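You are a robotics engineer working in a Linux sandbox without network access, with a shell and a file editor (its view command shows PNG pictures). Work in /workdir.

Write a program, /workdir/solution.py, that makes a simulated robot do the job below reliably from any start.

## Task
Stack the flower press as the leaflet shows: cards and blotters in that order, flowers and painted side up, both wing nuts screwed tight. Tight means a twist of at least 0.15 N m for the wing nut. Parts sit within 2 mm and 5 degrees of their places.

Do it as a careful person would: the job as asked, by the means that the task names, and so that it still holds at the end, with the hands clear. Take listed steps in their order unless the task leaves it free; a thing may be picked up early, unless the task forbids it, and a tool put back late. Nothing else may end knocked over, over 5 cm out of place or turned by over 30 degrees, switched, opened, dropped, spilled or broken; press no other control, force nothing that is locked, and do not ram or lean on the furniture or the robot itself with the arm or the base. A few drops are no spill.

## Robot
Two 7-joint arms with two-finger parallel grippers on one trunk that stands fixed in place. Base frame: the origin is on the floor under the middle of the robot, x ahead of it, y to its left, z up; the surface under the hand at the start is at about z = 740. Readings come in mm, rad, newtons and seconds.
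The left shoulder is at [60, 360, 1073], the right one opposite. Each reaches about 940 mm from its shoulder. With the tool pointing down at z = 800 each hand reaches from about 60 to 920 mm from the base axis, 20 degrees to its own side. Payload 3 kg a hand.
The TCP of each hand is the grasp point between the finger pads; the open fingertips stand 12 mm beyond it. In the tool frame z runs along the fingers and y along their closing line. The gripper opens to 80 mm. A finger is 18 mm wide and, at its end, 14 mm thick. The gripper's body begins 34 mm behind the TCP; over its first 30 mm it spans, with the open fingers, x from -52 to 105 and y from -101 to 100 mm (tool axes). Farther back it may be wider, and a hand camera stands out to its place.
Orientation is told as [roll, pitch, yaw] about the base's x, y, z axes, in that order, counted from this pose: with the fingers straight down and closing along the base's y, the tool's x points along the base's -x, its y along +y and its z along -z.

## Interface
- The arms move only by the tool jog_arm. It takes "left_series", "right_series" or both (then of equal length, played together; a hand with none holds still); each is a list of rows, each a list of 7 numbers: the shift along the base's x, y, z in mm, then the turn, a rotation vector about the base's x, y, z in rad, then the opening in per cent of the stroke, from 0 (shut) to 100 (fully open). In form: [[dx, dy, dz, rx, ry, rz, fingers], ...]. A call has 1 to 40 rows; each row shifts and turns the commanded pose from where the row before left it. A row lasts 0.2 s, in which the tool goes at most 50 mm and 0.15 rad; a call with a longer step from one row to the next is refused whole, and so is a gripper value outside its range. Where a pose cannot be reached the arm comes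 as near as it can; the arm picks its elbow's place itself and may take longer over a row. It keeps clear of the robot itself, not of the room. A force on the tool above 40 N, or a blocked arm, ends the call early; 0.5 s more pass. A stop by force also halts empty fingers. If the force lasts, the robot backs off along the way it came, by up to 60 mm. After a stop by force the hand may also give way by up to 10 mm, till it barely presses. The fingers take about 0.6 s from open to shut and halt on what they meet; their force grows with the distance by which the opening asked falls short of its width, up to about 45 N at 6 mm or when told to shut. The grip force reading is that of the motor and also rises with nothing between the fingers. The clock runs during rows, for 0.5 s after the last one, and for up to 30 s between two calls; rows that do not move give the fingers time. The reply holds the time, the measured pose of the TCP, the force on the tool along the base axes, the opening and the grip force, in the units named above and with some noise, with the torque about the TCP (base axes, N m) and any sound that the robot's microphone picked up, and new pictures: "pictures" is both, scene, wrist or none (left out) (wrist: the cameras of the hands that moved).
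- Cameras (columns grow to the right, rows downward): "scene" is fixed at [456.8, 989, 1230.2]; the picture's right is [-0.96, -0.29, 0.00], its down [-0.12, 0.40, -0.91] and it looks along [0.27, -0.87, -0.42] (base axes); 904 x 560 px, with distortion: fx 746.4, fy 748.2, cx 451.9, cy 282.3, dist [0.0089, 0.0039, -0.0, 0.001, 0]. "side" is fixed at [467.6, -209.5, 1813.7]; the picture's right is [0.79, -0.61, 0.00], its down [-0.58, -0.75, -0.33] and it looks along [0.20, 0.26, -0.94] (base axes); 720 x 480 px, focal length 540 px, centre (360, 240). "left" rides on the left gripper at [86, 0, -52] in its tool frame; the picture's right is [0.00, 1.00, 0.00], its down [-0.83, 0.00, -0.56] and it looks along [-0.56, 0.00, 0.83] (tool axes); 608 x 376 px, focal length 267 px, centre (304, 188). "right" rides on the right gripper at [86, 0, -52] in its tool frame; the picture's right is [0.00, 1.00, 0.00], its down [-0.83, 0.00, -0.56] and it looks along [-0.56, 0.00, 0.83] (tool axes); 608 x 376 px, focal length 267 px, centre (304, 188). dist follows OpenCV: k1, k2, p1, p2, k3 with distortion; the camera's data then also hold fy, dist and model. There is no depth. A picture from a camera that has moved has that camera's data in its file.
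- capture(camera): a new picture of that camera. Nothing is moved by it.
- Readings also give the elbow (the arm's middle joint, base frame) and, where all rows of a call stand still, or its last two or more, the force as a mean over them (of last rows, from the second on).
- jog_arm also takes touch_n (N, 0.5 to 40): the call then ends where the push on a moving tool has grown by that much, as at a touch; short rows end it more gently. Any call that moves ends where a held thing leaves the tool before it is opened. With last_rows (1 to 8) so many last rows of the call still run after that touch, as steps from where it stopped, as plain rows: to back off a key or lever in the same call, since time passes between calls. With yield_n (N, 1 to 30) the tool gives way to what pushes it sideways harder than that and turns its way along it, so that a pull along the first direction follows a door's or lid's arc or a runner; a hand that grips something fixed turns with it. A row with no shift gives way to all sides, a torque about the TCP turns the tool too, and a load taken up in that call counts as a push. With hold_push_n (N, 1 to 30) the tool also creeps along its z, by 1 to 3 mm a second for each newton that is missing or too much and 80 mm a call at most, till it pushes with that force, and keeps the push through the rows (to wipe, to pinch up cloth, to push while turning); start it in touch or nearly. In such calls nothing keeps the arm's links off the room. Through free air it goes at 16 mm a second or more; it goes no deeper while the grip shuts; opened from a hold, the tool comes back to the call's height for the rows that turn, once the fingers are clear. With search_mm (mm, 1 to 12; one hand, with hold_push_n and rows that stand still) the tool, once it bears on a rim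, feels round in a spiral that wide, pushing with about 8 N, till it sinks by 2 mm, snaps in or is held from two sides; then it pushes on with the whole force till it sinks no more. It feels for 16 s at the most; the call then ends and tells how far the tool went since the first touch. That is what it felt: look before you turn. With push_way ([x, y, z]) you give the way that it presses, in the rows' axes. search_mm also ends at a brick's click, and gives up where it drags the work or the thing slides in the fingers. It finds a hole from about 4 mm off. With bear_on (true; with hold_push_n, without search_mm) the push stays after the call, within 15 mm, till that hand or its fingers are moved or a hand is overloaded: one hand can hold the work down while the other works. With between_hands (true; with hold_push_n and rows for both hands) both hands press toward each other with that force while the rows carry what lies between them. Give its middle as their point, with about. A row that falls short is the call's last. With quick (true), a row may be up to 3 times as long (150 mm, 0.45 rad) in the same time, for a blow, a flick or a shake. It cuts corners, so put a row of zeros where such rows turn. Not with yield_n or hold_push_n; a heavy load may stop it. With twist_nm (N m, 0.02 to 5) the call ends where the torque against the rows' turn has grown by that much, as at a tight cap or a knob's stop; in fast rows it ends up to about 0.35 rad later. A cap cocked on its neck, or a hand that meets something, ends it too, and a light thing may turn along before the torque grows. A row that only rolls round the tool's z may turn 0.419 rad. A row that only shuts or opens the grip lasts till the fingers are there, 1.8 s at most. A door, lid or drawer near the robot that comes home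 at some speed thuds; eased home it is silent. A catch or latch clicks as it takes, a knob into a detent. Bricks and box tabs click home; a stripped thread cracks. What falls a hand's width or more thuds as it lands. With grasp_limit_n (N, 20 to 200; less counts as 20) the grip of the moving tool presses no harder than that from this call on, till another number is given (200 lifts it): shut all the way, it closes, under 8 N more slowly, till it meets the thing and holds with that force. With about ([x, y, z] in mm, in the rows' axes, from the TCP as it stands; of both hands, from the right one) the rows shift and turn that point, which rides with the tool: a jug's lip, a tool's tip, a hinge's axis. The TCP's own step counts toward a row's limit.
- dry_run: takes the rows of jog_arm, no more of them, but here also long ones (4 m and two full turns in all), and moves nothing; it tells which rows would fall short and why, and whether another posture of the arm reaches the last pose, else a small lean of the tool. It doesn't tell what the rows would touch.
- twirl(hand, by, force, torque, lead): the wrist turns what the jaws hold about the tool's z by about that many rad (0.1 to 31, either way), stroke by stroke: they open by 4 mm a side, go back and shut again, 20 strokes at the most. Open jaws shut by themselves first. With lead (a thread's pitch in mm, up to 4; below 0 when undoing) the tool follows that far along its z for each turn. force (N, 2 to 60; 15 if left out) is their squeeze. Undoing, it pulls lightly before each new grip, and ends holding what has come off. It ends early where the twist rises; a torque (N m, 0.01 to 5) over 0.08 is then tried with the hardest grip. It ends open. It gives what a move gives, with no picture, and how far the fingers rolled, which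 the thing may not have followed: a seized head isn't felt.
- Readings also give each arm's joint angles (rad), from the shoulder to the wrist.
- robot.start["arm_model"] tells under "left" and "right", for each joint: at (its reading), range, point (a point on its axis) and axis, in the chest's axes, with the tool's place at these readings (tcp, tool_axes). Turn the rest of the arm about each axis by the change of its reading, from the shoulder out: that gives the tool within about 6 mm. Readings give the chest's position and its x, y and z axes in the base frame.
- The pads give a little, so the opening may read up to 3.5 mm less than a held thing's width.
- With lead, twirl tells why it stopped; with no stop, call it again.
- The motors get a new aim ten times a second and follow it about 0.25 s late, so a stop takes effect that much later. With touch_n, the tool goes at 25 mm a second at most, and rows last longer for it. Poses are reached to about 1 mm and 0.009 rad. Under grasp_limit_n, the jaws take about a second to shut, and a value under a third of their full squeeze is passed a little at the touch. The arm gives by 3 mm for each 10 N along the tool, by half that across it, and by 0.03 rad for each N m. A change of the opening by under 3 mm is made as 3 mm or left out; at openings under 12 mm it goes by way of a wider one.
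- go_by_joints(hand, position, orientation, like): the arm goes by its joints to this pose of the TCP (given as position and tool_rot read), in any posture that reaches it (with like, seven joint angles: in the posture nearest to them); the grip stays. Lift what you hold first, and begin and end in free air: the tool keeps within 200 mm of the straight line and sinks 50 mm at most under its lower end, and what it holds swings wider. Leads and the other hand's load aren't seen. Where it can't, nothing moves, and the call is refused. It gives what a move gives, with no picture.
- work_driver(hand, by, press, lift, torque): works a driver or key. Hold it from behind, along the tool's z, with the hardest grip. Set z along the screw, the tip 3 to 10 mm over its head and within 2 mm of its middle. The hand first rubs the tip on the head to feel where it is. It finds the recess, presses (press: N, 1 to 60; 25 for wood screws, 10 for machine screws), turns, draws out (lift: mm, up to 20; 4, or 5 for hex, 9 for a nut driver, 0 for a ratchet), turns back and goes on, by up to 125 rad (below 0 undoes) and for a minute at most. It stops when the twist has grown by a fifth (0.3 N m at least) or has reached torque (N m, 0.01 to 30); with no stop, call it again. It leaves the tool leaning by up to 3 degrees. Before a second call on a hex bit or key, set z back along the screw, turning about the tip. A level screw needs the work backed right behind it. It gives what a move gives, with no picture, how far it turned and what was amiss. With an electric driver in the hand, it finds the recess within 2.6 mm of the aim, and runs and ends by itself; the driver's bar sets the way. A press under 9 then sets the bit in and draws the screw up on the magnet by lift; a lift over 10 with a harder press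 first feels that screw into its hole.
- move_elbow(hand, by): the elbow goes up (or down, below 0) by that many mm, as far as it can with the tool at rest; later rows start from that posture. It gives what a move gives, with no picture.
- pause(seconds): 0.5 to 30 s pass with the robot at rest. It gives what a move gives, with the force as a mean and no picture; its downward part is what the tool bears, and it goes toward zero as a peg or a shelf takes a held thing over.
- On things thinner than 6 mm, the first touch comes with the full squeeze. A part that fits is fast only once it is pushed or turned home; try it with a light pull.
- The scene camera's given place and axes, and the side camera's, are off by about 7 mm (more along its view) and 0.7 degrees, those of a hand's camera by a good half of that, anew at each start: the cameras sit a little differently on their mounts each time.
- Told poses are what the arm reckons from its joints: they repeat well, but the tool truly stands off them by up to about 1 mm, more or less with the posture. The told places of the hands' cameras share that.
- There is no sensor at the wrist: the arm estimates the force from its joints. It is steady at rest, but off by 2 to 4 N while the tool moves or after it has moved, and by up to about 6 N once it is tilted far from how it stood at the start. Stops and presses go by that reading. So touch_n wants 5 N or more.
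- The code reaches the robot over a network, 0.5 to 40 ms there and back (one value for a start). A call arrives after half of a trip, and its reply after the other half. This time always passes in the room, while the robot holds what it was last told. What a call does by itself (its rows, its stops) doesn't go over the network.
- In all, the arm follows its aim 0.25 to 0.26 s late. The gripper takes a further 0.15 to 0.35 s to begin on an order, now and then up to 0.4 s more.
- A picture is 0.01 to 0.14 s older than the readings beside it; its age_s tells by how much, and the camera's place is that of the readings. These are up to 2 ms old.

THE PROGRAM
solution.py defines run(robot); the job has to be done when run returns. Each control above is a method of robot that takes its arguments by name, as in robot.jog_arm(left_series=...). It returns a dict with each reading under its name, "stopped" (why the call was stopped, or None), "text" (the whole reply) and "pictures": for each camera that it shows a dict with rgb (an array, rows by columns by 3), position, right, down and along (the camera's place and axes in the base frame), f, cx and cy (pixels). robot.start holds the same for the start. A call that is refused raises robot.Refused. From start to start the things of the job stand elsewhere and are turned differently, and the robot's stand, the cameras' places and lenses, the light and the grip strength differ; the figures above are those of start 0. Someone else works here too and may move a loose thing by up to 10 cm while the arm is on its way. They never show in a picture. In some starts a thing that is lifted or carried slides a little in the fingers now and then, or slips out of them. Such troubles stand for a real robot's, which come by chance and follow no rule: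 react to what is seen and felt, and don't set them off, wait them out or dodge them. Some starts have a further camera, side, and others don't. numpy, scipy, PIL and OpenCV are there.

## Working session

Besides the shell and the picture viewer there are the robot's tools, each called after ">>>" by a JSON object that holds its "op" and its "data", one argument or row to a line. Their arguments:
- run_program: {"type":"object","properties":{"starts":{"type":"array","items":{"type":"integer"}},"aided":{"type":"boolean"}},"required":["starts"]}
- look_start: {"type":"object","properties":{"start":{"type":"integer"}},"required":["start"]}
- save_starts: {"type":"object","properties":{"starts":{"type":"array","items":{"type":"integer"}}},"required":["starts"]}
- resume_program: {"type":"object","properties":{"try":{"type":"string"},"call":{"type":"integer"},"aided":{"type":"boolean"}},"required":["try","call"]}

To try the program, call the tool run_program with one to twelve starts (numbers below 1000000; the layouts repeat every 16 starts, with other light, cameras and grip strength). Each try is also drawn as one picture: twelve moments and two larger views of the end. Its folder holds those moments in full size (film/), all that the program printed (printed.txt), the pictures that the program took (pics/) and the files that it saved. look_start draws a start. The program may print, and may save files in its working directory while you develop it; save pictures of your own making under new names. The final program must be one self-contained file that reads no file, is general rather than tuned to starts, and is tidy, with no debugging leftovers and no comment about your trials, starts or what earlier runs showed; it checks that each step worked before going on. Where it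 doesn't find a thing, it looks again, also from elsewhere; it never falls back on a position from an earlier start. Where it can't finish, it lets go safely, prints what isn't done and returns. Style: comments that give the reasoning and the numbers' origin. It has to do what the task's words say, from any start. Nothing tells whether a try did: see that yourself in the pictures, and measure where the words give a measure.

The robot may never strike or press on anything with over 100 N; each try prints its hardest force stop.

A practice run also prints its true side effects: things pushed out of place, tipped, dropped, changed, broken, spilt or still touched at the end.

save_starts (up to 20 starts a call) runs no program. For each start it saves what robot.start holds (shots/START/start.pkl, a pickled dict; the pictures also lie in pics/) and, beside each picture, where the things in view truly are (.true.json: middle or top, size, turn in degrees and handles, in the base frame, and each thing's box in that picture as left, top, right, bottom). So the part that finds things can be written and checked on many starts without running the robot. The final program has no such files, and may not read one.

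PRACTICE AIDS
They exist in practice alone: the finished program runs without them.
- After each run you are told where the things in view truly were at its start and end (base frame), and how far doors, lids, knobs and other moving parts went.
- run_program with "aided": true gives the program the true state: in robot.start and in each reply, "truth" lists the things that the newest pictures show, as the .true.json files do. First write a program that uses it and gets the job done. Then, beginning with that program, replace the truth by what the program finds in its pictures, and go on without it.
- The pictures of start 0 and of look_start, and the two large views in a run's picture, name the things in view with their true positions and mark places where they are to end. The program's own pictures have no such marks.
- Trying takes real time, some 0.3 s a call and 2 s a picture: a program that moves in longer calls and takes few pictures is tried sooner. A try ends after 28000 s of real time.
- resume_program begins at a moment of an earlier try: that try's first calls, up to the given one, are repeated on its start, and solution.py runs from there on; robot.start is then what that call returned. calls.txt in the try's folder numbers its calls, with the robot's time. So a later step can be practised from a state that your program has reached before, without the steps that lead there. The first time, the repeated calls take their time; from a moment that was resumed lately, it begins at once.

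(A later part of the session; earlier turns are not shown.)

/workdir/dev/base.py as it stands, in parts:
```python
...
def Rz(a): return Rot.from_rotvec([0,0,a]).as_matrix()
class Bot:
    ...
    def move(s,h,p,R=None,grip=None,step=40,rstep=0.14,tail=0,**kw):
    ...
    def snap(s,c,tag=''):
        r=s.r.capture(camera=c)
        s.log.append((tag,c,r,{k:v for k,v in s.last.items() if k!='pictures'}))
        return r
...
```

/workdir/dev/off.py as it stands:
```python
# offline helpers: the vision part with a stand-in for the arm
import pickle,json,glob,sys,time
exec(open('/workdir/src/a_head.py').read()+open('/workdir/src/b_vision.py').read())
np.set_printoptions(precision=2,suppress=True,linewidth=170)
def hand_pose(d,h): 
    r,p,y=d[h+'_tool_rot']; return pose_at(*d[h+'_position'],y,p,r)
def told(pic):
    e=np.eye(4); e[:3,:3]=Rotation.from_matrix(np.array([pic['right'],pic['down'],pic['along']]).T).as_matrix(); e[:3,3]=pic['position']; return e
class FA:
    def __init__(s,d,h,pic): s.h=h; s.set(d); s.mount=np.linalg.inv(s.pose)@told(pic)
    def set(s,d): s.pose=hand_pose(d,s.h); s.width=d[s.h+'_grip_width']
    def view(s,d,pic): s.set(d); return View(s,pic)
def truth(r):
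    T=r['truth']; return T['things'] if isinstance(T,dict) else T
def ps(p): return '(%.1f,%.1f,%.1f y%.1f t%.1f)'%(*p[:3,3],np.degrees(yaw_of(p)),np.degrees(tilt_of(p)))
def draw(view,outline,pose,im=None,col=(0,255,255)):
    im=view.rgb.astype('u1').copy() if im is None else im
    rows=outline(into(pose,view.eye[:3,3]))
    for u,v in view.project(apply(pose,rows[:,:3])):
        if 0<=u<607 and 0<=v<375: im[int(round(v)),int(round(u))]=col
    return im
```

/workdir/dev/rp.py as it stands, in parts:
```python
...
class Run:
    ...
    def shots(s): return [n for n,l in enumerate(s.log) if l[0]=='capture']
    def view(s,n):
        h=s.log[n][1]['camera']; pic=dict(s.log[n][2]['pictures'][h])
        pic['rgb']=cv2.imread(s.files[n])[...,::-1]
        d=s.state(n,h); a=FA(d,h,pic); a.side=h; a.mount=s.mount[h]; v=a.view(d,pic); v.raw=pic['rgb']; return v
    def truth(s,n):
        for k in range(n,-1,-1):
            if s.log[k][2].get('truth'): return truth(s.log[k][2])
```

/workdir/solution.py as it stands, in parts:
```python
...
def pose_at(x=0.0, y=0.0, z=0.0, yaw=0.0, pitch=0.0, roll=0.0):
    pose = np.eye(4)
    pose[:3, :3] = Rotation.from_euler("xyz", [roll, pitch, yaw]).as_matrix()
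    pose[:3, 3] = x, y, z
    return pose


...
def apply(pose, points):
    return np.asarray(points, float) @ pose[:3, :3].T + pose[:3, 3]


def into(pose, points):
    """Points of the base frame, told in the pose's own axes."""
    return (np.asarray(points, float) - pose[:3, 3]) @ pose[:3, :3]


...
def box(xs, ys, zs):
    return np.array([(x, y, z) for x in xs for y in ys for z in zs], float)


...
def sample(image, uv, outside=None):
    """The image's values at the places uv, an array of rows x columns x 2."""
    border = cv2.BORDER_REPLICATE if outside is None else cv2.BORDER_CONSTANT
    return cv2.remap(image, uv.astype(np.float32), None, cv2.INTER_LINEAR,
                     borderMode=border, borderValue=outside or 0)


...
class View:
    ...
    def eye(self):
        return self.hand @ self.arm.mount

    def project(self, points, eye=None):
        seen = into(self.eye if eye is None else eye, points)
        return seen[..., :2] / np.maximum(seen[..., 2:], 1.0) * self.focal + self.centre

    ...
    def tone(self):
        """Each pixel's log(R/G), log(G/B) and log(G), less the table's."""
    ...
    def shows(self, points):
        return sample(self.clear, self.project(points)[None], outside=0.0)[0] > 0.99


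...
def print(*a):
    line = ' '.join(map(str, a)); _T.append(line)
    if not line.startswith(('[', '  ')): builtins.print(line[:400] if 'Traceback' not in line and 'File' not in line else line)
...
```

View /tmp/a.png

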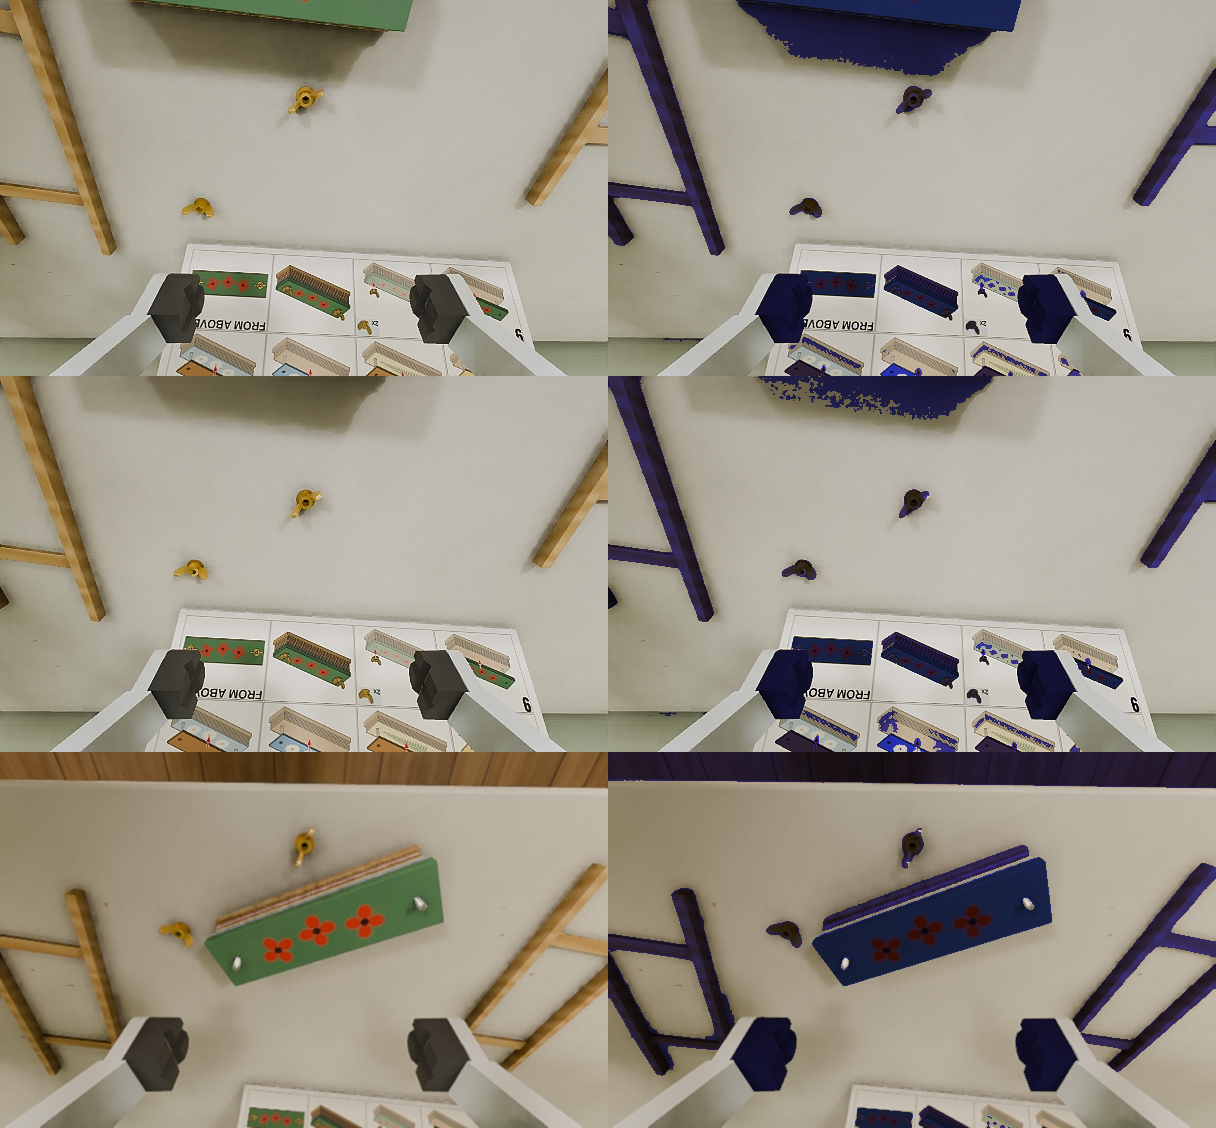

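```bash
cd /workdir/dev && cat > t_tone.py <<'E'
from rp import *
# tones of rails and of table shadows next to the finished stack
for name,n in (('017_start21',269),('017_start4',284),('017_start19',233),('017_start23',240),('015_start0',232),('015_start12',257)):
    R=Run(name); n=min(R.shots(),key=lambda k:abs(k-n)); v=R.view(n); T=R.truth(n)
    b=[t for t in T if 'base' in t['name']][0]; P=pose_at(*b['centre'][:2],740,np.radians(b['yaw']))
    pts=apply(P,box(np.linspace(-90,90,30),np.r_[34:70:3,-70:-34:3],(0,)))
    # drop those hidden by the stack
    e=into(P,v.eye[:3,3]); l=into(P,pts); at=l+(e-l)*(47/e[2]); pts=pts[(abs(at[:,1])>32)&(np.sign(at[:,1])==np.sign(l[:,1]))]; pts=pts[v.shows(pts)]
    t=sample(v.tone,v.project(pts)[None])[0]; t=t[t[:,0]<0.25]; d=t[t[:,2]<np.percentile(t[:,2],10)]
    w=v.tone[(v.tone[...,0]>0.12)&(v.clear>0)]
    print(name,n,'shadow',np.median(d,0),'95%',np.percentile(d,95,axis=0),end=' | ')
    for r in T:
        if 'rest' in r['name']:
            Q=pose_at(*r['centre'][:2],754,np.radians(r['yaw'])); p=apply(Q,box((-54,54),np.linspace(-150,150,40),(0,))); p=p[v.shows(p)]
            if len(p)>5: t=sample(v.tone,v.project(p)[None])[0]; print('rail 10%',np.percentile(t,10,axis=0),end=' ')
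    print()
E
python3 t_tone.py; cd ..; cat > dev/e8.py <<'E'
def run(robot):
    b=Bot(robot); h='right'
    b.move(h,[620,-270,900],Rz(np.pi/2),grip=40)
    for lean in (40,50,60,-20,-28,-36):
        R=Rot.from_euler('xyz',[0,np.radians(lean),np.pi/2]).as_matrix()
        b.move(h,[620,-270,860],R,tail=2)
        b.move(h,[620,-270,800],R,tail=2,step=20)
        b.move(h,[620,-270,745],R,step=3,touch_n=5); l=b.last
        print(lean,l['right_position'],l['right_contact_force'],l['right_wrist_torque'],(l['stopped'] or '')[:40])
        if lean in(50,-28): b.snap('scene')
        b.move(h,[620,-270,860],R,step=20)
E
cat dev/base.py dev/e8.py > solution.py
```

```text
017_start21 269 shadow [ 0.06  0.3  -0.95] 95% [ 0.07  0.32 -0.88] | rail 10% [ 0.16  0.35 -0.41] rail 10% [ 0.13  0.23 -0.24] 
017_start4 284 shadow [ 0.05  0.1  -0.38] 95% [ 0.24  1.39 -0.33] | rail 10% [ 0.13  0.22 -0.28] rail 10% [ 0.19  0.48 -0.61] 
017_start19 233 shadow [ 0.04  0.11 -0.41] 95% [ 0.05  0.14 -0.39] | rail 10% [ 0.2   0.5  -0.64] 
017_start23 240 shadow [ 0.04  0.1  -0.32] 95% [ 0.05  0.1  -0.29] | rail 10% [ 0.15  0.29 -0.26] rail 10% [ 0.21  0.57 -0.47] 
015_start0 232 shadow [ 0.06  0.29 -0.84] 95% [ 0.08  0.32 -0.81] | rail 10% [ 0.17  0.35 -0.55] rail 10% [ 0.12  0.22 -0.28] 
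015_start12 257 shadow [ 0.06  0.14 -0.37] 95% [ 0.07  0.14 -0.33] | rail 10% [ 0.14  0.27 -0.35] rail 10% [ 0.13  0.24 -0.25] 
```

View /workdir/shots/12/pics/000_scene.png

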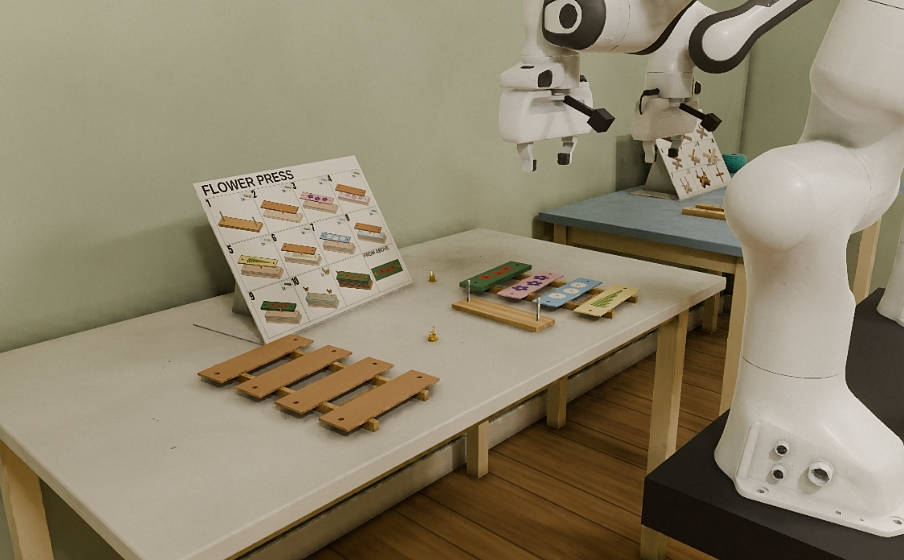

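```bash
cd /workdir && ls && cat build.sh && wc -l src/*.py && cat src/a_head.py
```

```text
__pycache__
build.sh
dev
pics
runs
shots
solution.py
src
start0
summ.py
#!/bin/sh
# ./build.sh [dev]: joins the parts into solution.py
cd /workdir; cat src/a_head.py src/b_vision.py src/c_arm.py src/d_job.py src/e_nuts.py > solution.py
[ "$1" = dev ] && cat dev/tail.py >> solution.py
python3 -m py_compile solution.py && wc -l solution.py
  137 src/a_head.py
  472 src/b_vision.py
  178 src/c_arm.py
  506 src/d_job.py
  250 src/e_nuts.py
 1543 total
"""Stack the flower press as its leaflet shows and screw both wing nuts tight.

The holes clear the bolts by 0.7 mm, but the hand cameras sit several mm off
their told places.  So each hand first calibrates its camera on a sheet.  From
then on a part is found by its colour, measured by its outline just before it
is taken, measured again in the hand, and checked once it has been put down.

Units are mm, rad, N and N m.  A pose is a 4 x 4 matrix in the base frame.  A
hand's pose has its origin at the TCP, z up toward the wrist, y along the
closing line and x pointing away from the camera.  A board's pose has its
origin in the middle of the top face and x along the length; a nut's has it
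under the flange and x along the wings.
"""
from collections import namedtuple
from functools import cached_property
from itertools import chain

import cv2
import numpy as np
from scipy.optimize import least_squares
from scipy.spatial.transform import Rotation

# ------------------------------------------------------------------ the parts
# All sizes were measured on the parts.

Board = namedtuple("Board", "name colour length width thick")
BASE = Board("base", "wood", 200.0, 60.0, 12.0)
CARD = Board("card", "wood", 194.0, 54.0, 4.0)
PANSY = Board("pansy blotter", "pink", 194.0, 54.0, 3.0)
FERN = Board("fern blotter", "yellow", 194.0, 54.0, 3.0)
DAISY = Board("daisy blotter", "blue", 194.0, 54.0, 3.0)
TOP = Board("top board", "green", 200.0, 56.0, 10.0)
ORDER = (CARD, PANSY, CARD, FERN, CARD, DAISY, CARD, TOP)  # leaflet steps 2 to 9

TABLE = 740.0
RAILS = TABLE + 14.0     # the sheets lie on drying rests of this height
BOLT_X = 82.0            # bolts and holes lie this far from a board's middle
BOLT_R = 3.0
BOLT_TOP = TABLE + 57.0
HOLE_R = 3.72
NUT_HEIGHT = 20.0
# A wing's outline as (distance from the axis, height over the flange's foot).
WING = ((4.6, 4.4), (10.3, 3.5), (15.3, 10.3), (15.9, 15.8), (14.8, 18.7),
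        (13.2, 18.6), (9.5, 14.5), (7.5, 11.0))

# The leaflet is 420 mm wide and leans back by 0.675 mm for each mm of height.
# Its bottom row has three green drawings about 38 mm over the table; seen from
# the front in that plane, they lie so far back and to the left of its middle.
LEAFLET_HALF, LEAFLET_LEAN = 210.0, 0.675
DRAWINGS_HEIGHT, DRAWINGS = 38.0, ((43.0, 152.0), (33.0, -47.0), (30.0, -151.0))

# Colours as ranges of log(R/G), log(G/B) and log(G), each less the table's own
# value in the same picture, which takes out the camera's cast and exposure.
COLOURS = {
    "wood": ((0.11, 0.50), (0.20, 1.10), (-1.00, 0.05)),
    "pink": ((0.07, 0.40), (-0.30, 0.04), (-0.90, 0.40)),
    "yellow": ((-0.10, 0.12), (0.10, 0.90), (-0.30, 0.50)),
    "blue": ((-0.55, -0.09), (-0.45, -0.05), (-0.90, 0.40)),
    "green": ((-0.90, -0.17), (0.12, 1.00), (-1.80, -0.10)),
    "brass": ((0.05, 0.70), (0.80, 4.00), (-1.30, 0.20)),
    "table": ((-0.08, 0.10), (-0.10, 0.24), (-0.75, 0.40)),
}


class Mishap(Exception):
    """A step went wrong in a way that a fresh look and a new try may mend."""


class Trouble(Exception):
    """A step can't be done; the message says why."""


# ------------------------------------------------------------------- geometry

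def pose_at(x=0.0, y=0.0, z=0.0, yaw=0.0, pitch=0.0, roll=0.0):
    pose = np.eye(4)
    pose[:3, :3] = Rotation.from_euler("xyz", [roll, pitch, yaw]).as_matrix()
    pose[:3, 3] = x, y, z
    return pose


def shifted(pose, x=0.0, y=0.0, z=0.0):
    """The pose, shifted along the base frame's axes."""
    return pose_at(x, y, z) @ pose


def at_height(pose, z):
    return shifted(pose, z=z - pose[2, 3])


def level(pose, z=None):
    """The pose without its tilt, and at height z if that is given."""
    return pose_at(*pose[:2, 3], pose[2, 3] if z is None else z, yaw_of(pose))


def yaw_of(pose):
    return np.arctan2(pose[1, 0] - pose[0, 1], pose[0, 0] + pose[1, 1])


def tilt_of(pose):
    return np.arccos(np.clip(pose[2, 2], -1.0, 1.0))


def wrap(angle, period=2 * np.pi):
    return (angle + period / 2) % period - period / 2


def facing(pose, yaw):
    """Of a two-ended part's two poses, the one whose x is nearer to yaw."""
    if np.cos(yaw_of(pose) - yaw) < 0:
        return pose @ pose_at(yaw=np.pi)
    return pose


def apply(pose, points):
    return np.asarray(points, float) @ pose[:3, :3].T + pose[:3, 3]


def into(pose, points):
    """Points of the base frame, told in the pose's own axes."""
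    return (np.asarray(points, float) - pose[:3, 3]) @ pose[:3, :3]


def apart(a, b):
    """The level distance between two poses."""
    return np.linalg.norm(a[:2, 3] - b[:2, 3])


def box(xs, ys, zs):
    return np.array([(x, y, z) for x in xs for y in ys for z in zs], float)


def circle(radius, z, count=24):
    angle = np.arange(count) * 2 * np.pi / count
    return np.c_[radius * np.cos(angle), radius * np.sin(angle), np.full(count, z)]
```

```bash
cd /workdir && cat src/b_vision.py
```

```text
# ------------------------------------------------------------------- pictures

def sample(image, uv, outside=None):
    """The image's values at the places uv, an array of rows x columns x 2."""
    border = cv2.BORDER_REPLICATE if outside is None else cv2.BORDER_CONSTANT
    return cv2.remap(image, uv.astype(np.float32), None, cv2.INTER_LINEAR,
                     borderMode=border, borderValue=outside or 0)


def fill(mask, uv, value):
    """Paint the convex hull of the points uv, to a sixteenth of a pixel."""
    hull = cv2.convexHull(np.round(np.clip(uv, -2000, 4000) * 16).astype(np.int32))
    cv2.fillConvexPoly(mask, hull, value, shift=4)


class View:
    """A hand camera's picture, with the hand's pose when it was taken."""

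    def __init__(self, arm, picture):
        self.arm, self.hand, self.opening = arm, arm.pose, arm.width
        self.focal = picture["f"]
        self.centre = np.array([picture["cx"], picture["cy"]]) - 0.5  # in pixel indices
        self.rgb = cv2.GaussianBlur(picture["rgb"].astype(np.float32), (0, 0), 0.7)

    @property
    def eye(self):
        return self.hand @ self.arm.mount

    def project(self, points, eye=None):
        seen = into(self.eye if eye is None else eye, points)
        return seen[..., :2] / np.maximum(seen[..., 2:], 1.0) * self.focal + self.centre

    def unproject(self, uv, z):
        """The point at height z that is seen at uv."""
        ray = self.eye[:3, :3] @ np.r_[(np.asarray(uv) - self.centre) / self.focal, 1.0]
        return self.eye[:3, 3] + ray * (z - self.eye[2, 3]) / min(ray[2], -1e-3)

    @cached_property
    def clear(self):
        """1 where the picture shows the room, 0 on the fingers and at its rim."""
        mask = np.zeros(self.rgb.shape[:2], np.uint8)
        mask[2:-2, 2:-2] = 1
        half = self.opening / 2
        finger = np.r_[box((-12, 12), (half - 1, half + 18), (-14, 14)),
                       box((-14, 14), (half + 8, half + 32), (30,))]
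        for side in (1, -1):
            fill(mask, self.project(apply(self.hand, finger * (1, side, 1))), 0)
        return mask.astype(np.float32)

    @cached_property
    def tone(self):
        """Each pixel's log(R/G), log(G/B) and log(G), less the table's."""
        red, green, blue = np.moveaxis(np.log(self.rgb + 4), 2, 0)
        tone = np.dstack([red - green, green - blue, green])
        pixels = tone[::4, ::4][self.clear[::4, ::4] > 0]
        pixels = pixels[pixels[:, 2] > np.percentile(pixels[:, 2], 25)]
        # The table is the commonest hue near a warm white: a mean shift finds it.
        white = np.array([0.04, 0.12])
        for spread in (0.10, 0.07, 0.05, 0.04, 0.04, 0.04):
            weight = np.exp(-0.5 * ((pixels[:, :2] - white) ** 2).sum(1) / spread ** 2) + 1e-12
            white = weight @ pixels[:, :2] / weight.sum()
        bright = np.percentile(pixels[weight > 0.3 * weight.max(), 2], 75)
        return tone - np.float32([*white, bright])

    def likeness(self, colour):
        """From 0 to 1, how well each pixel has that colour."""
        low, high = np.float32(COLOURS[colour]).T
        inside = np.minimum(self.tone - low, high - self.tone) / np.float32([0.05, 0.06, 0.15])
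        return np.clip(inside.min(2) + 0.5, 0, 1)

    def edges(self, points, tangents, reach):
        """Look up to reach pixels to either side of an outline for its edge.

        Gives where the edge is seen, the outline's normal there, and whether
        an edge was seen at all.  Of two edges the nearer one is favoured.
        """
        uv = self.project(points)
        along = self.project(points + 0.1 * tangents) - uv
        along /= np.linalg.norm(along, axis=1, keepdims=True) + 1e-9
        normal = along[:, ::-1] * (1, -1)
        steps = np.arange(-reach - 1, reach + 1.01, 0.5)
        lines = uv[:, None] + normal[:, None] * steps[:, None]
        profile = sum(sample(self.rgb, lines + k * along[:, None]) for k in (-1, 0, 1)) / 3
        slope = np.linalg.norm(profile[:, 2:] - profile[:, :-2], axis=2)
        steps = steps[1:-1]
        best = (slope * np.exp(-0.5 * (steps / reach) ** 2)).argmax(1).clip(1, len(steps) - 2)
        before, peak, after = (slope[np.arange(len(uv)), best + k] for k in (-1, 0, 1))
        vertex = (before - after) / np.minimum(before - 2 * peak + after, -1e-3)
        found = uv + normal * (steps[best] + 0.25 * vertex.clip(-2, 2))[:, None]
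        return found, normal, peak > 4  # the grain alone gives slopes of 1 to 3

    def shows(self, points):
        return sample(self.clear, self.project(points)[None], outside=0.0)[0] > 0.99


class Plan:
    """A rectangle of a level plane, seen from above as rows (x) and columns (y)."""

    def __init__(self, x, y, half_x, half_y, cell):
        self.cell, self.corner = cell, np.array([x - half_x, y - half_y])
        steps = [np.arange(0, 2 * half + cell, cell) for half in (half_x, half_y)]
        self.xy = np.stack(np.meshgrid(*steps, indexing="ij"), 2) + self.corner

    def of(self, view, image, z, unseen):
        """What the image shows at height z; the value unseen where it shows nothing."""
        uv = view.project(np.dstack([self.xy, np.full(self.xy.shape[:2], z)]))
        seen = sample(view.clear, uv, outside=0.0)
        return sample(image, uv) * seen + np.float32(unseen) * (1 - seen)

    def index(self, points):
        """Column and row of points of the base frame."""
        return ((points[..., :2] - self.corner) / self.cell)[..., ::-1]

    def match(self, image, pattern, size, yaws, least):
        """Places (score, x, y, yaw), best first, where the image is like the pattern.

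        pattern(u, v) gives where the colour should be and where it shouldn't;
        the score is the colour's share in the first less that in the second.
        """
        steps = np.arange(-(size // self.cell), size // self.cell + 1) * self.cell
        x, y = np.meshgrid(steps, steps, indexing="ij")
        best, turn = np.full(image.shape, -1.0, np.float32), np.zeros(image.shape)
        for yaw in yaws:
            on, off = pattern(x * np.cos(yaw) + y * np.sin(yaw), y * np.cos(yaw) - x * np.sin(yaw))
            score = cv2.filter2D(image, -1, np.float32(on / on.sum() - off / off.sum()))
            turn[score > best] = yaw
            best = np.maximum(best, score)
        peaks = (best >= cv2.dilate(best, np.ones((21, 21)))) & (best > least)
        return sorted(((best[i, j], *self.xy[i, j], turn[i, j]) for i, j in np.argwhere(peaks)),
                      reverse=True)


def whole_table():
    """All that the hands can reach, and the leaflet behind it."""
    return Plan(700, 160, 360, 600, 3.0)


def around(pose):
    return Plan(*pose[:2, 3], 160, 160, 2.0)


# ------------------------------------------------------- finding things by colour

def spot_boards(view, board, z, plan, yaws=np.radians(np.arange(0, 180, 3))):
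    """(score, pose), best first, of rectangles of the board's size and colour.

    Only a band on either side of the rim counts, so the flowers don't.
    """
    def rim(u, v):
        out = np.maximum(abs(u) - board.length / 2, abs(v) - board.width / 2)
        return (-9 < out) & (out < -1), (2 < out) & (out < 8)

    image = plan.of(view, view.likeness(board.colour), z, unseen=0.4)
    return [(score, pose_at(x, y, z, yaw))
            for score, x, y, yaw in plan.match(image, rim, 116, yaws, least=0.4)]


def spot_leaflet(view, top_boards):
    """The middle of the leaflet's lower edge, x pointing into it; None if it isn't seen."""
    def drawings(u, v):
        out = np.min([np.hypot((u - back) / 18, (v - left) / 34) for back, left in DRAWINGS], axis=0)
        return np.exp(-out ** 2), (abs(u - 35) < 55) & (abs(v) < 205) & (out > 1.8)

    green = view.likeness("green")
    for pose in top_boards:  # as green as its drawings
        fill(green, view.project(apply(pose, box((-120, 120), (-48, 48), (0,)))), 0)
    plan, z = Plan(930, 160, 270, 600, 3.0), TABLE + DRAWINGS_HEIGHT
    # From afar the drawings' red flowers blur into their green, but stay as dark.
    dark = np.float32(np.interp(view.tone[..., 2], (-0.6, -0.25), (1, 0)))
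    image = plan.of(view, dark, z, unseen=0.0) * cv2.dilate(plan.of(view, green, z, unseen=0.0), np.ones((17, 17)))
    for _, x, y, yaw in plan.match(image, drawings, 225, np.radians(np.arange(-26, 27)), least=0.5):
        return pose_at(x, y, TABLE, yaw)
    return None


def spot_nuts(view, z=TABLE):
    """(score, pose), best first, of brass spots as big as a nut standing at height z."""
    count, labels, stats, middles = cv2.connectedComponentsWithStats(
        np.uint8(view.likeness("brass") * view.clear > 0.5))
    found = []
    for k in range(1, count):
        point = view.unproject(middles[k], z + 9)
        scale = into(view.eye, point)[2] / view.focal  # mm per pixel
        area, span = stats[k, cv2.CC_STAT_AREA] * scale ** 2, stats[k, 2:4].max() * scale
        if 90 < area < 800 and span < 60:  # a nut's outline holds 250 to 450 mm2
            found.append((view.tone[labels == k, 1].mean(), pose_at(*point[:2], z)))
    # Wood in the shade comes up to a yellowness of 1.1 or so; the nuts have 1.25 to 2.2.
    return sorted((spot for spot in found if spot[0] > 1.15), key=lambda spot: -spot[0])


# ------------------------------------------------- measuring things by outline

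# How far a guess may be off, in a part's x, y, z, yaw, pitch and roll.
LYING = np.array([4, 4, 1.0, 0.04, 0.004, 0.004])    # level, at a known height
ANYHOW = np.array([6, 6, 8.0, 0.06, 0.08, 0.04])     # after a fall
IN_HAND = np.array([4, 0.6, 3.0, 0.01, 0.06, 0.01])  # the jaws leave only x, z and pitch free


def board_outline(board):
    """The edges of a board's top face that stand out against what lies below."""
    half_x, half_y = board.length / 2, board.width / 2
    z = -0.7 if board.thick > 5 else 0.0  # the wooden boards' edges are eased

    def outline(eye):
        rows = []
        for side in (1, -1):
            if eye[1] * side < half_y + 4:  # else the side face shows beside the edge
                rows += [(x, side * half_y, z, 1, 0, 0) for x in np.linspace(-90, 90, 30)]
            if eye[0] * side < half_x + 4:
                rows += [(side * half_x, y, z, 0, 1, 0) for y in np.linspace(-22, 22, 12)]
            for x, y, _ in () if board is BASE else circle(1.0, 0.0):
                hole = np.array([side * BOLT_X, 0.0])
                if (hole - eye[:2]) @ (x, y) * board.thick < 0.15 * eye[2]:  # no inner wall
                    rows.append((hole[0] + HOLE_R * x, HOLE_R * y, 0, -y, x, 0))
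        return np.array(rows, float)
    return outline


def bolt_outline(shaft):
    """A bolt's outline from its tip down by shaft mm, with the flat inside its chamfer."""
    def outline(eye):
        away = np.arctan2(-eye[1], -eye[0])
        rows = []
        if np.hypot(*eye[:2]) < eye[2]:  # seen from the side, the flat is too thin to tell
            rows += [(1.95 * x, 1.95 * y, 0, -y, x, 0) for x, y, _ in circle(1.0, 0.0)]
        radius = BOLT_R - 0.15  # the thread's valleys make it look that much thinner
        for angle in away + np.linspace(-1.4, 1.4, 13):
            x, y = np.cos(angle), np.sin(angle)
            rows.append((radius * x, radius * y, -1, -y, x, 0))
        for angle in (away - np.pi / 2, away + np.pi / 2):
            rows += [(radius * np.cos(angle), radius * np.sin(angle), -z, 0, 0, 1)
                     for z in np.linspace(2, shaft, 8)]
        return np.array(rows, float)
    return outline


def trace(view, outline, pose, reach):
    """The outline's points in view, where their edges are seen, and how many are in view."""
    rows = outline(into(pose, view.eye[:3, 3]))
    rows = rows[view.shows(apply(pose, rows[:, :3]))]
    if len(rows) < 8:
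        return np.empty((0, 3)), np.empty((0, 2)), np.empty((0, 2)), 1
    found, normal, seen = view.edges(apply(pose, rows[:, :3]), rows[:, 3:] @ pose[:3, :3].T, reach)
    return rows[seen, :3], found[seen], normal[seen], len(rows)


def misfit(view, traced, pose, eye=None):
    """How many pixels each traced edge lies off the outline at this pose."""
    points, found, normal, _ = traced
    return ((view.project(apply(pose, points), eye) - found) * normal).sum(1)


def quality_of(view, outline, pose):
    """The share of the outline that has an edge within a pixel or so.

    It is over 0.8 for a true pose and mostly under 0.5 for a false one.
    """
    traced = trace(view, outline, pose, 1.5)
    return (abs(misfit(view, traced, pose)) < 1.1).sum() / traced[3]


def fit_outline(view, outline, guess, spread, reaches=(10, 6, 4, 2.5, 2)):
    """The pose near guess that puts the outline on the picture's edges, and its quality.

    spread tells how far the guess may be off in its x, y, z, yaw, pitch and roll.
    """
    step = np.zeros(6)
    for reach in reaches:
        traced = trace(view, outline, guess @ pose_at(*step * spread), reach)
        step = least_squares(
            lambda s: np.r_[misfit(view, traced, guess @ pose_at(*s * spread)), 0.5 * s],
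            step, loss="soft_l1", f_scale=max(0.4, reach / 6), max_nfev=20).x
    pose = guess @ pose_at(*step * spread)
    return pose, quality_of(view, outline, pose)


def scan(view, parts, guess, reach_x, reach_y, reach_yaw=0.0):
    """Try all level poses within reach of guess; gives the one with the sharpest outline.

    parts are (outline, its place on the thing).  Unlike a fit, this isn't
    led astray by a stronger edge close beside the true one.
    """
    rows = np.concatenate([outline(into(guess, view.eye[:3, 3]) - place) + np.r_[place, 0, 0, 0]
                           for outline, place in parts])
    moves = box(*(np.linspace(-reach, reach, 2 * round(reach / step) + 1)
                  for reach, step in ((reach_x, 0.15), (reach_y, 0.15), (reach_yaw, 0.002))))
    # The turns are small enough to be taken as shifts.
    points = rows[:, :3] + moves[:, None] * (1, 1, 0) + moves[:, None, 2:] * np.cross((0, 0, 1), rows[:, :3])
    uv = view.project(apply(guess, points))
    along = view.project(apply(guess, points + 0.1 * rows[:, 3:])) - uv
    normal = along[..., ::-1] * (1, -1) / (np.linalg.norm(along, axis=2, keepdims=True) + 1e-9)
    slope = np.linalg.norm(sample(view.rgb, uv + normal) - sample(view.rgb, uv - normal), axis=2)
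    x, y, yaw = moves[(np.sqrt(slope) * view.shows(apply(guess, rows[:, :3]))).sum(1).argmax()]
    return guess @ pose_at(x, y, yaw=yaw)


def scan_bolt(view, guess, shaft, reach_x, reach_y):
    return scan(view, [(bolt_outline(shaft), np.zeros(3))], guess, reach_x, reach_y)[:3, 3]


def redness(view, pose):
    """How red a wooden rectangle is for its yellowness: 0.08 for the base, 0.15 for a card."""
    points = apply(pose, box(np.linspace(-65, 65, 14), np.linspace(-18, 18, 7), (0,)))
    red, yellow, _ = np.median(sample(view.tone, view.project(points)[None])[0], axis=0)
    return red - yellow / 4


def has_colour(view, board, pose):
    """Whether the board's border, which is free of flowers, has its colour at this pose."""
    border = apply(pose, box(np.linspace(-90, 90, 19), (4 - board.width / 2, board.width / 2 - 4), (0,)))
    border = border[view.shows(border)]
    if board.colour == "wood" and (redness(view, pose) > 0.115) != (board is CARD):
        return False
    return len(border) > 10 and sample(view.likeness(board.colour), view.project(border)[None]).mean() > 0.3


def starts_near(view, board, guess):
    """Rough poses from which to measure a board that is within 45 mm of guess."""
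    spots = spot_boards(view, board, guess[2, 3], around(guess),
                        yaw_of(guess) + np.radians(np.arange(-16, 17, 2)))
    return [pose for _, pose in spots if apart(pose, guess) < 45][:2] + [guess]


def measure_board(view, board, guess):
    """The pose of a board that lies within 45 mm of guess, or None."""
    def fits(z, spread, reaches):
        found = [fit_outline(view, board_outline(board), start, spread, reaches)
                 for start in starts_near(view, board, at_height(guess, z))]
        return [fit for fit in found if has_colour(view, board, fit[0])]

    found = fits(guess[2, 3], LYING, (8, 5, 3, 2, 2))
    if all(quality < 0.85 for _, quality in found):  # perhaps it lies higher, lower or aslant
        for z in TABLE + np.array([5, 20, 35, 50, 62]):
            found += [(pose, quality - 0.05) for pose, quality in fits(z, ANYHOW, (24, 16, 10, 6, 4, 2.5, 2))]
    pose, quality = max(found, key=lambda fit: fit[1], default=(None, 0.0))
    return pose if quality > 0.72 else None


def measure_held(view, board, held):
    """A board's pose in the hand, from its long edges and the hole under the camera; or None."""
    outline, best, least = board_outline(board), None, 0.72
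    for x, z in ((0, 0), (0, -4), (5, -2), (-5, -2), (10, -4), (-10, -4), (0, 4)):  # it may have slid
        # The stack's edges run close beside the board's, so at first it is kept between the jaws.
        pose, _ = fit_outline(view, outline, view.hand @ held @ pose_at(x, z=z), IN_HAND * (1, 0, 1, 0, 1, 0),
                              (22, 14, 8, 4))
        pose, quality = fit_outline(view, outline, pose, IN_HAND, (3, 2, 2))
        if quality > least:
            best, least = np.linalg.inv(view.hand) @ pose, quality
        if quality > 0.92:
            break
    return best


def measure_stack(view, board, guess):
    """The pose midway between the bolts, or None if the press isn't within 45 mm of guess.

    guess is the pose of the board that should lie on top; the camera is over
    the bolt at its -x end.
    """
    top, rise = board_outline(board), BOLT_TOP - guess[2, 3]
    shaft = min(rise - 2, 25)
    parts = [(top, np.zeros(3))]
    if rise > 40:  # the base's rim shows round the first card, and more plainly
        parts.append((board_outline(BASE), np.array([0, 0, TABLE + BASE.thick - guess[2, 3]])))
    bolt = (bolt_outline(shaft), np.array([-BOLT_X, 0, rise]))
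    poses = [scan(view, parts + [bolt], scan(view, parts, start, 0, 4, 0.03), 8, 0)
             for start in starts_near(view, board, guess)]
    pose = max(poses, key=lambda pose: quality_of(view, top, pose))
    pose = scan(view, parts, pose, 0, 0.6, 0.006)
    holes = [at_height(pose, BOLT_TOP) @ pose_at(end * BOLT_X) for end in (-1, 1)]
    near, far = scan_bolt(view, holes[0], shaft, 1.2, 1.2), holes[1][:3, 3]
    # A card on its rest looks just like one on the press, but for the bolt's grey tip.
    tip = sample(view.likeness(board.colour), view.project(near + circle(1.5, 0.0))[None]).mean()
    if quality_of(view, top, pose) < 0.6 or tip > 0.5 or not has_colour(view, board, pose):
        return None
    if board is not BASE:  # seen from the side, the far bolt tells about as much as its hole
        far = (far + scan_bolt(view, holes[1], shaft, 0.0, 1.2)) / 2
    return pose_at(*near[:2], guess[2, 3], np.arctan2(*(far - near)[1::-1])) @ pose_at(BOLT_X)


NUT_PIECES = [np.r_[circle(8.8, 0.0), circle(8.8, 2.5)], np.r_[circle(5.9, 2.0), circle(5.9, 11.0)]]
NUT_PIECES += [np.array([(side * r, y, z) for r, z in WING for y in (-1.5, 1.5)]) for side in (1, -1)]


def fit_nut(view, guesses, spread):
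    """The pose near one of the guesses whose silhouette covers the brass best.

    Also gives the overlap of the two over their union, over 0.85 for a true fit.
    """
    middle = apply(guesses[0], (0, 0, 9))
    half = int(34 * view.focal / max(into(view.eye, middle)[2], 60))
    corner = np.round(view.project(middle)) - half
    window = np.dstack(np.meshgrid(*[np.arange(2 * half)] * 2)) + corner
    seen = sample(view.clear, window, outside=0.0)
    # Brass is redder than all but wood, and mostly yellower than that; where it
    # shines it is pale, but brighter than the table.
    red, yellow, bright = np.moveaxis(sample(view.tone, window), 2, 0)
    shine = np.interp(bright - max(np.percentile(bright, 75), -0.1), (0.08, 0.18), (0, 1))
    brass = (np.maximum(np.interp(red, (0.08, 0.22, 0.8, 1.1), (0, 1, 1, 0)), shine)
             * np.interp(yellow, (0.9, 1.4), (0.8, 1)) * seen)

    def silhouette(pose):
        mask = np.zeros((6 * half, 6 * half), np.uint8)  # drawn three times as fine
        for piece in NUT_PIECES:
            fill(mask, (view.project(apply(pose, piece)) - corner) * 3 + 1, 255)
        return cv2.resize(mask, seen.shape, interpolation=cv2.INTER_AREA) / 255 * seen

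    def overlap(pose):
        drawn = silhouette(pose)
        near = cv2.dilate(drawn, np.ones((half // 8 * 2 + 1,) * 2))  # within 4 mm
        return np.minimum(drawn, brass).sum() / (np.maximum(drawn, brass * near).sum() + 1e-6)

    # A drawn silhouette changes in jumps, so trial steps serve better than slopes.
    def polish(guess):
        step, best = np.zeros(6), overlap(guess)
        for size in (0.6, 0.3, 0.15, 0.07, 0.03):
            for _ in range(6):
                before = best
                for axis in np.flatnonzero(spread):
                    for sign in (1, -1):
                        trial = step + sign * size * np.eye(6)[axis] * spread
                        score = overlap(guess @ pose_at(*trial))
                        if score > best:
                            step, best = trial, score
                if best == before:
                    break
        return guess @ pose_at(*step), best

    return max(map(polish, sorted(guesses, key=overlap)[-3:]), key=lambda fit: fit[1])


def measure_nut(view, guess):
    """The pose of an upright nut near guess, whichever way its wings point, and the overlap."""
    return fit_nut(view, [guess @ pose_at(yaw=yaw) for yaw in np.arange(12) * np.pi / 12],
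                   np.array([5, 5, 0, 0.4, 0, 0]))


def measure_held_nut(view, held):
    """A nut's pose in the hand.  It can slide down, tip and spin between the pads."""
    guesses = [view.hand @ held @ pose_at(z=z, yaw=yaw) for z in (0, -3, -6) for yaw in (-0.25, 0, 0.25)]
    return np.linalg.inv(view.hand) @ fit_nut(view, guesses, np.array([0, 0, 2, 0.2, 0.12, 0]))[0]


def calibrate(arm, views, board, poses):
    """Correct the camera's mount so that all views show the board in one place.

    poses are the board's as fitted in each view alone.  The board is known to
    lie level on the rails, which fixes the camera's height.  Gives the median
    misfit in pixels.
    """
    outline, told = board_outline(board), arm.mount
    guess = level(poses[0], RAILS + board.thick)
    # The mount may be 4 mm and 0.01 rad off, more along its view; the board anywhere.
    spread = np.array([4, 4, 6, 0.01, 0.01, 0.01, 50, 50, 0.1, 0.5, 0.001, 0.001])
    step = np.zeros(12)

    def unpack(s):
        return told @ pose_at(*(s * spread)[:6]), guess @ pose_at(*(s * spread)[6:])

    def misfits(s):
        mount, pose = unpack(s)
        return np.concatenate([misfit(view, traced, pose, view.hand @ mount)
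                               for view, traced in zip(views, traces)] + [0.3 * s])

    for reach in (3, 10, 6, 3, 2):
        traces = [trace(view, outline, pose, reach) for view, pose in zip(views, poses)]
        step = least_squares(misfits, step, loss="soft_l1", f_scale=max(0.4, reach / 8)).x
        arm.mount, pose = unpack(step)
        poses = [pose] * len(views)
    return max(np.median(abs(misfit(view, traced, pose))) for view, traced in zip(views, traces))
```

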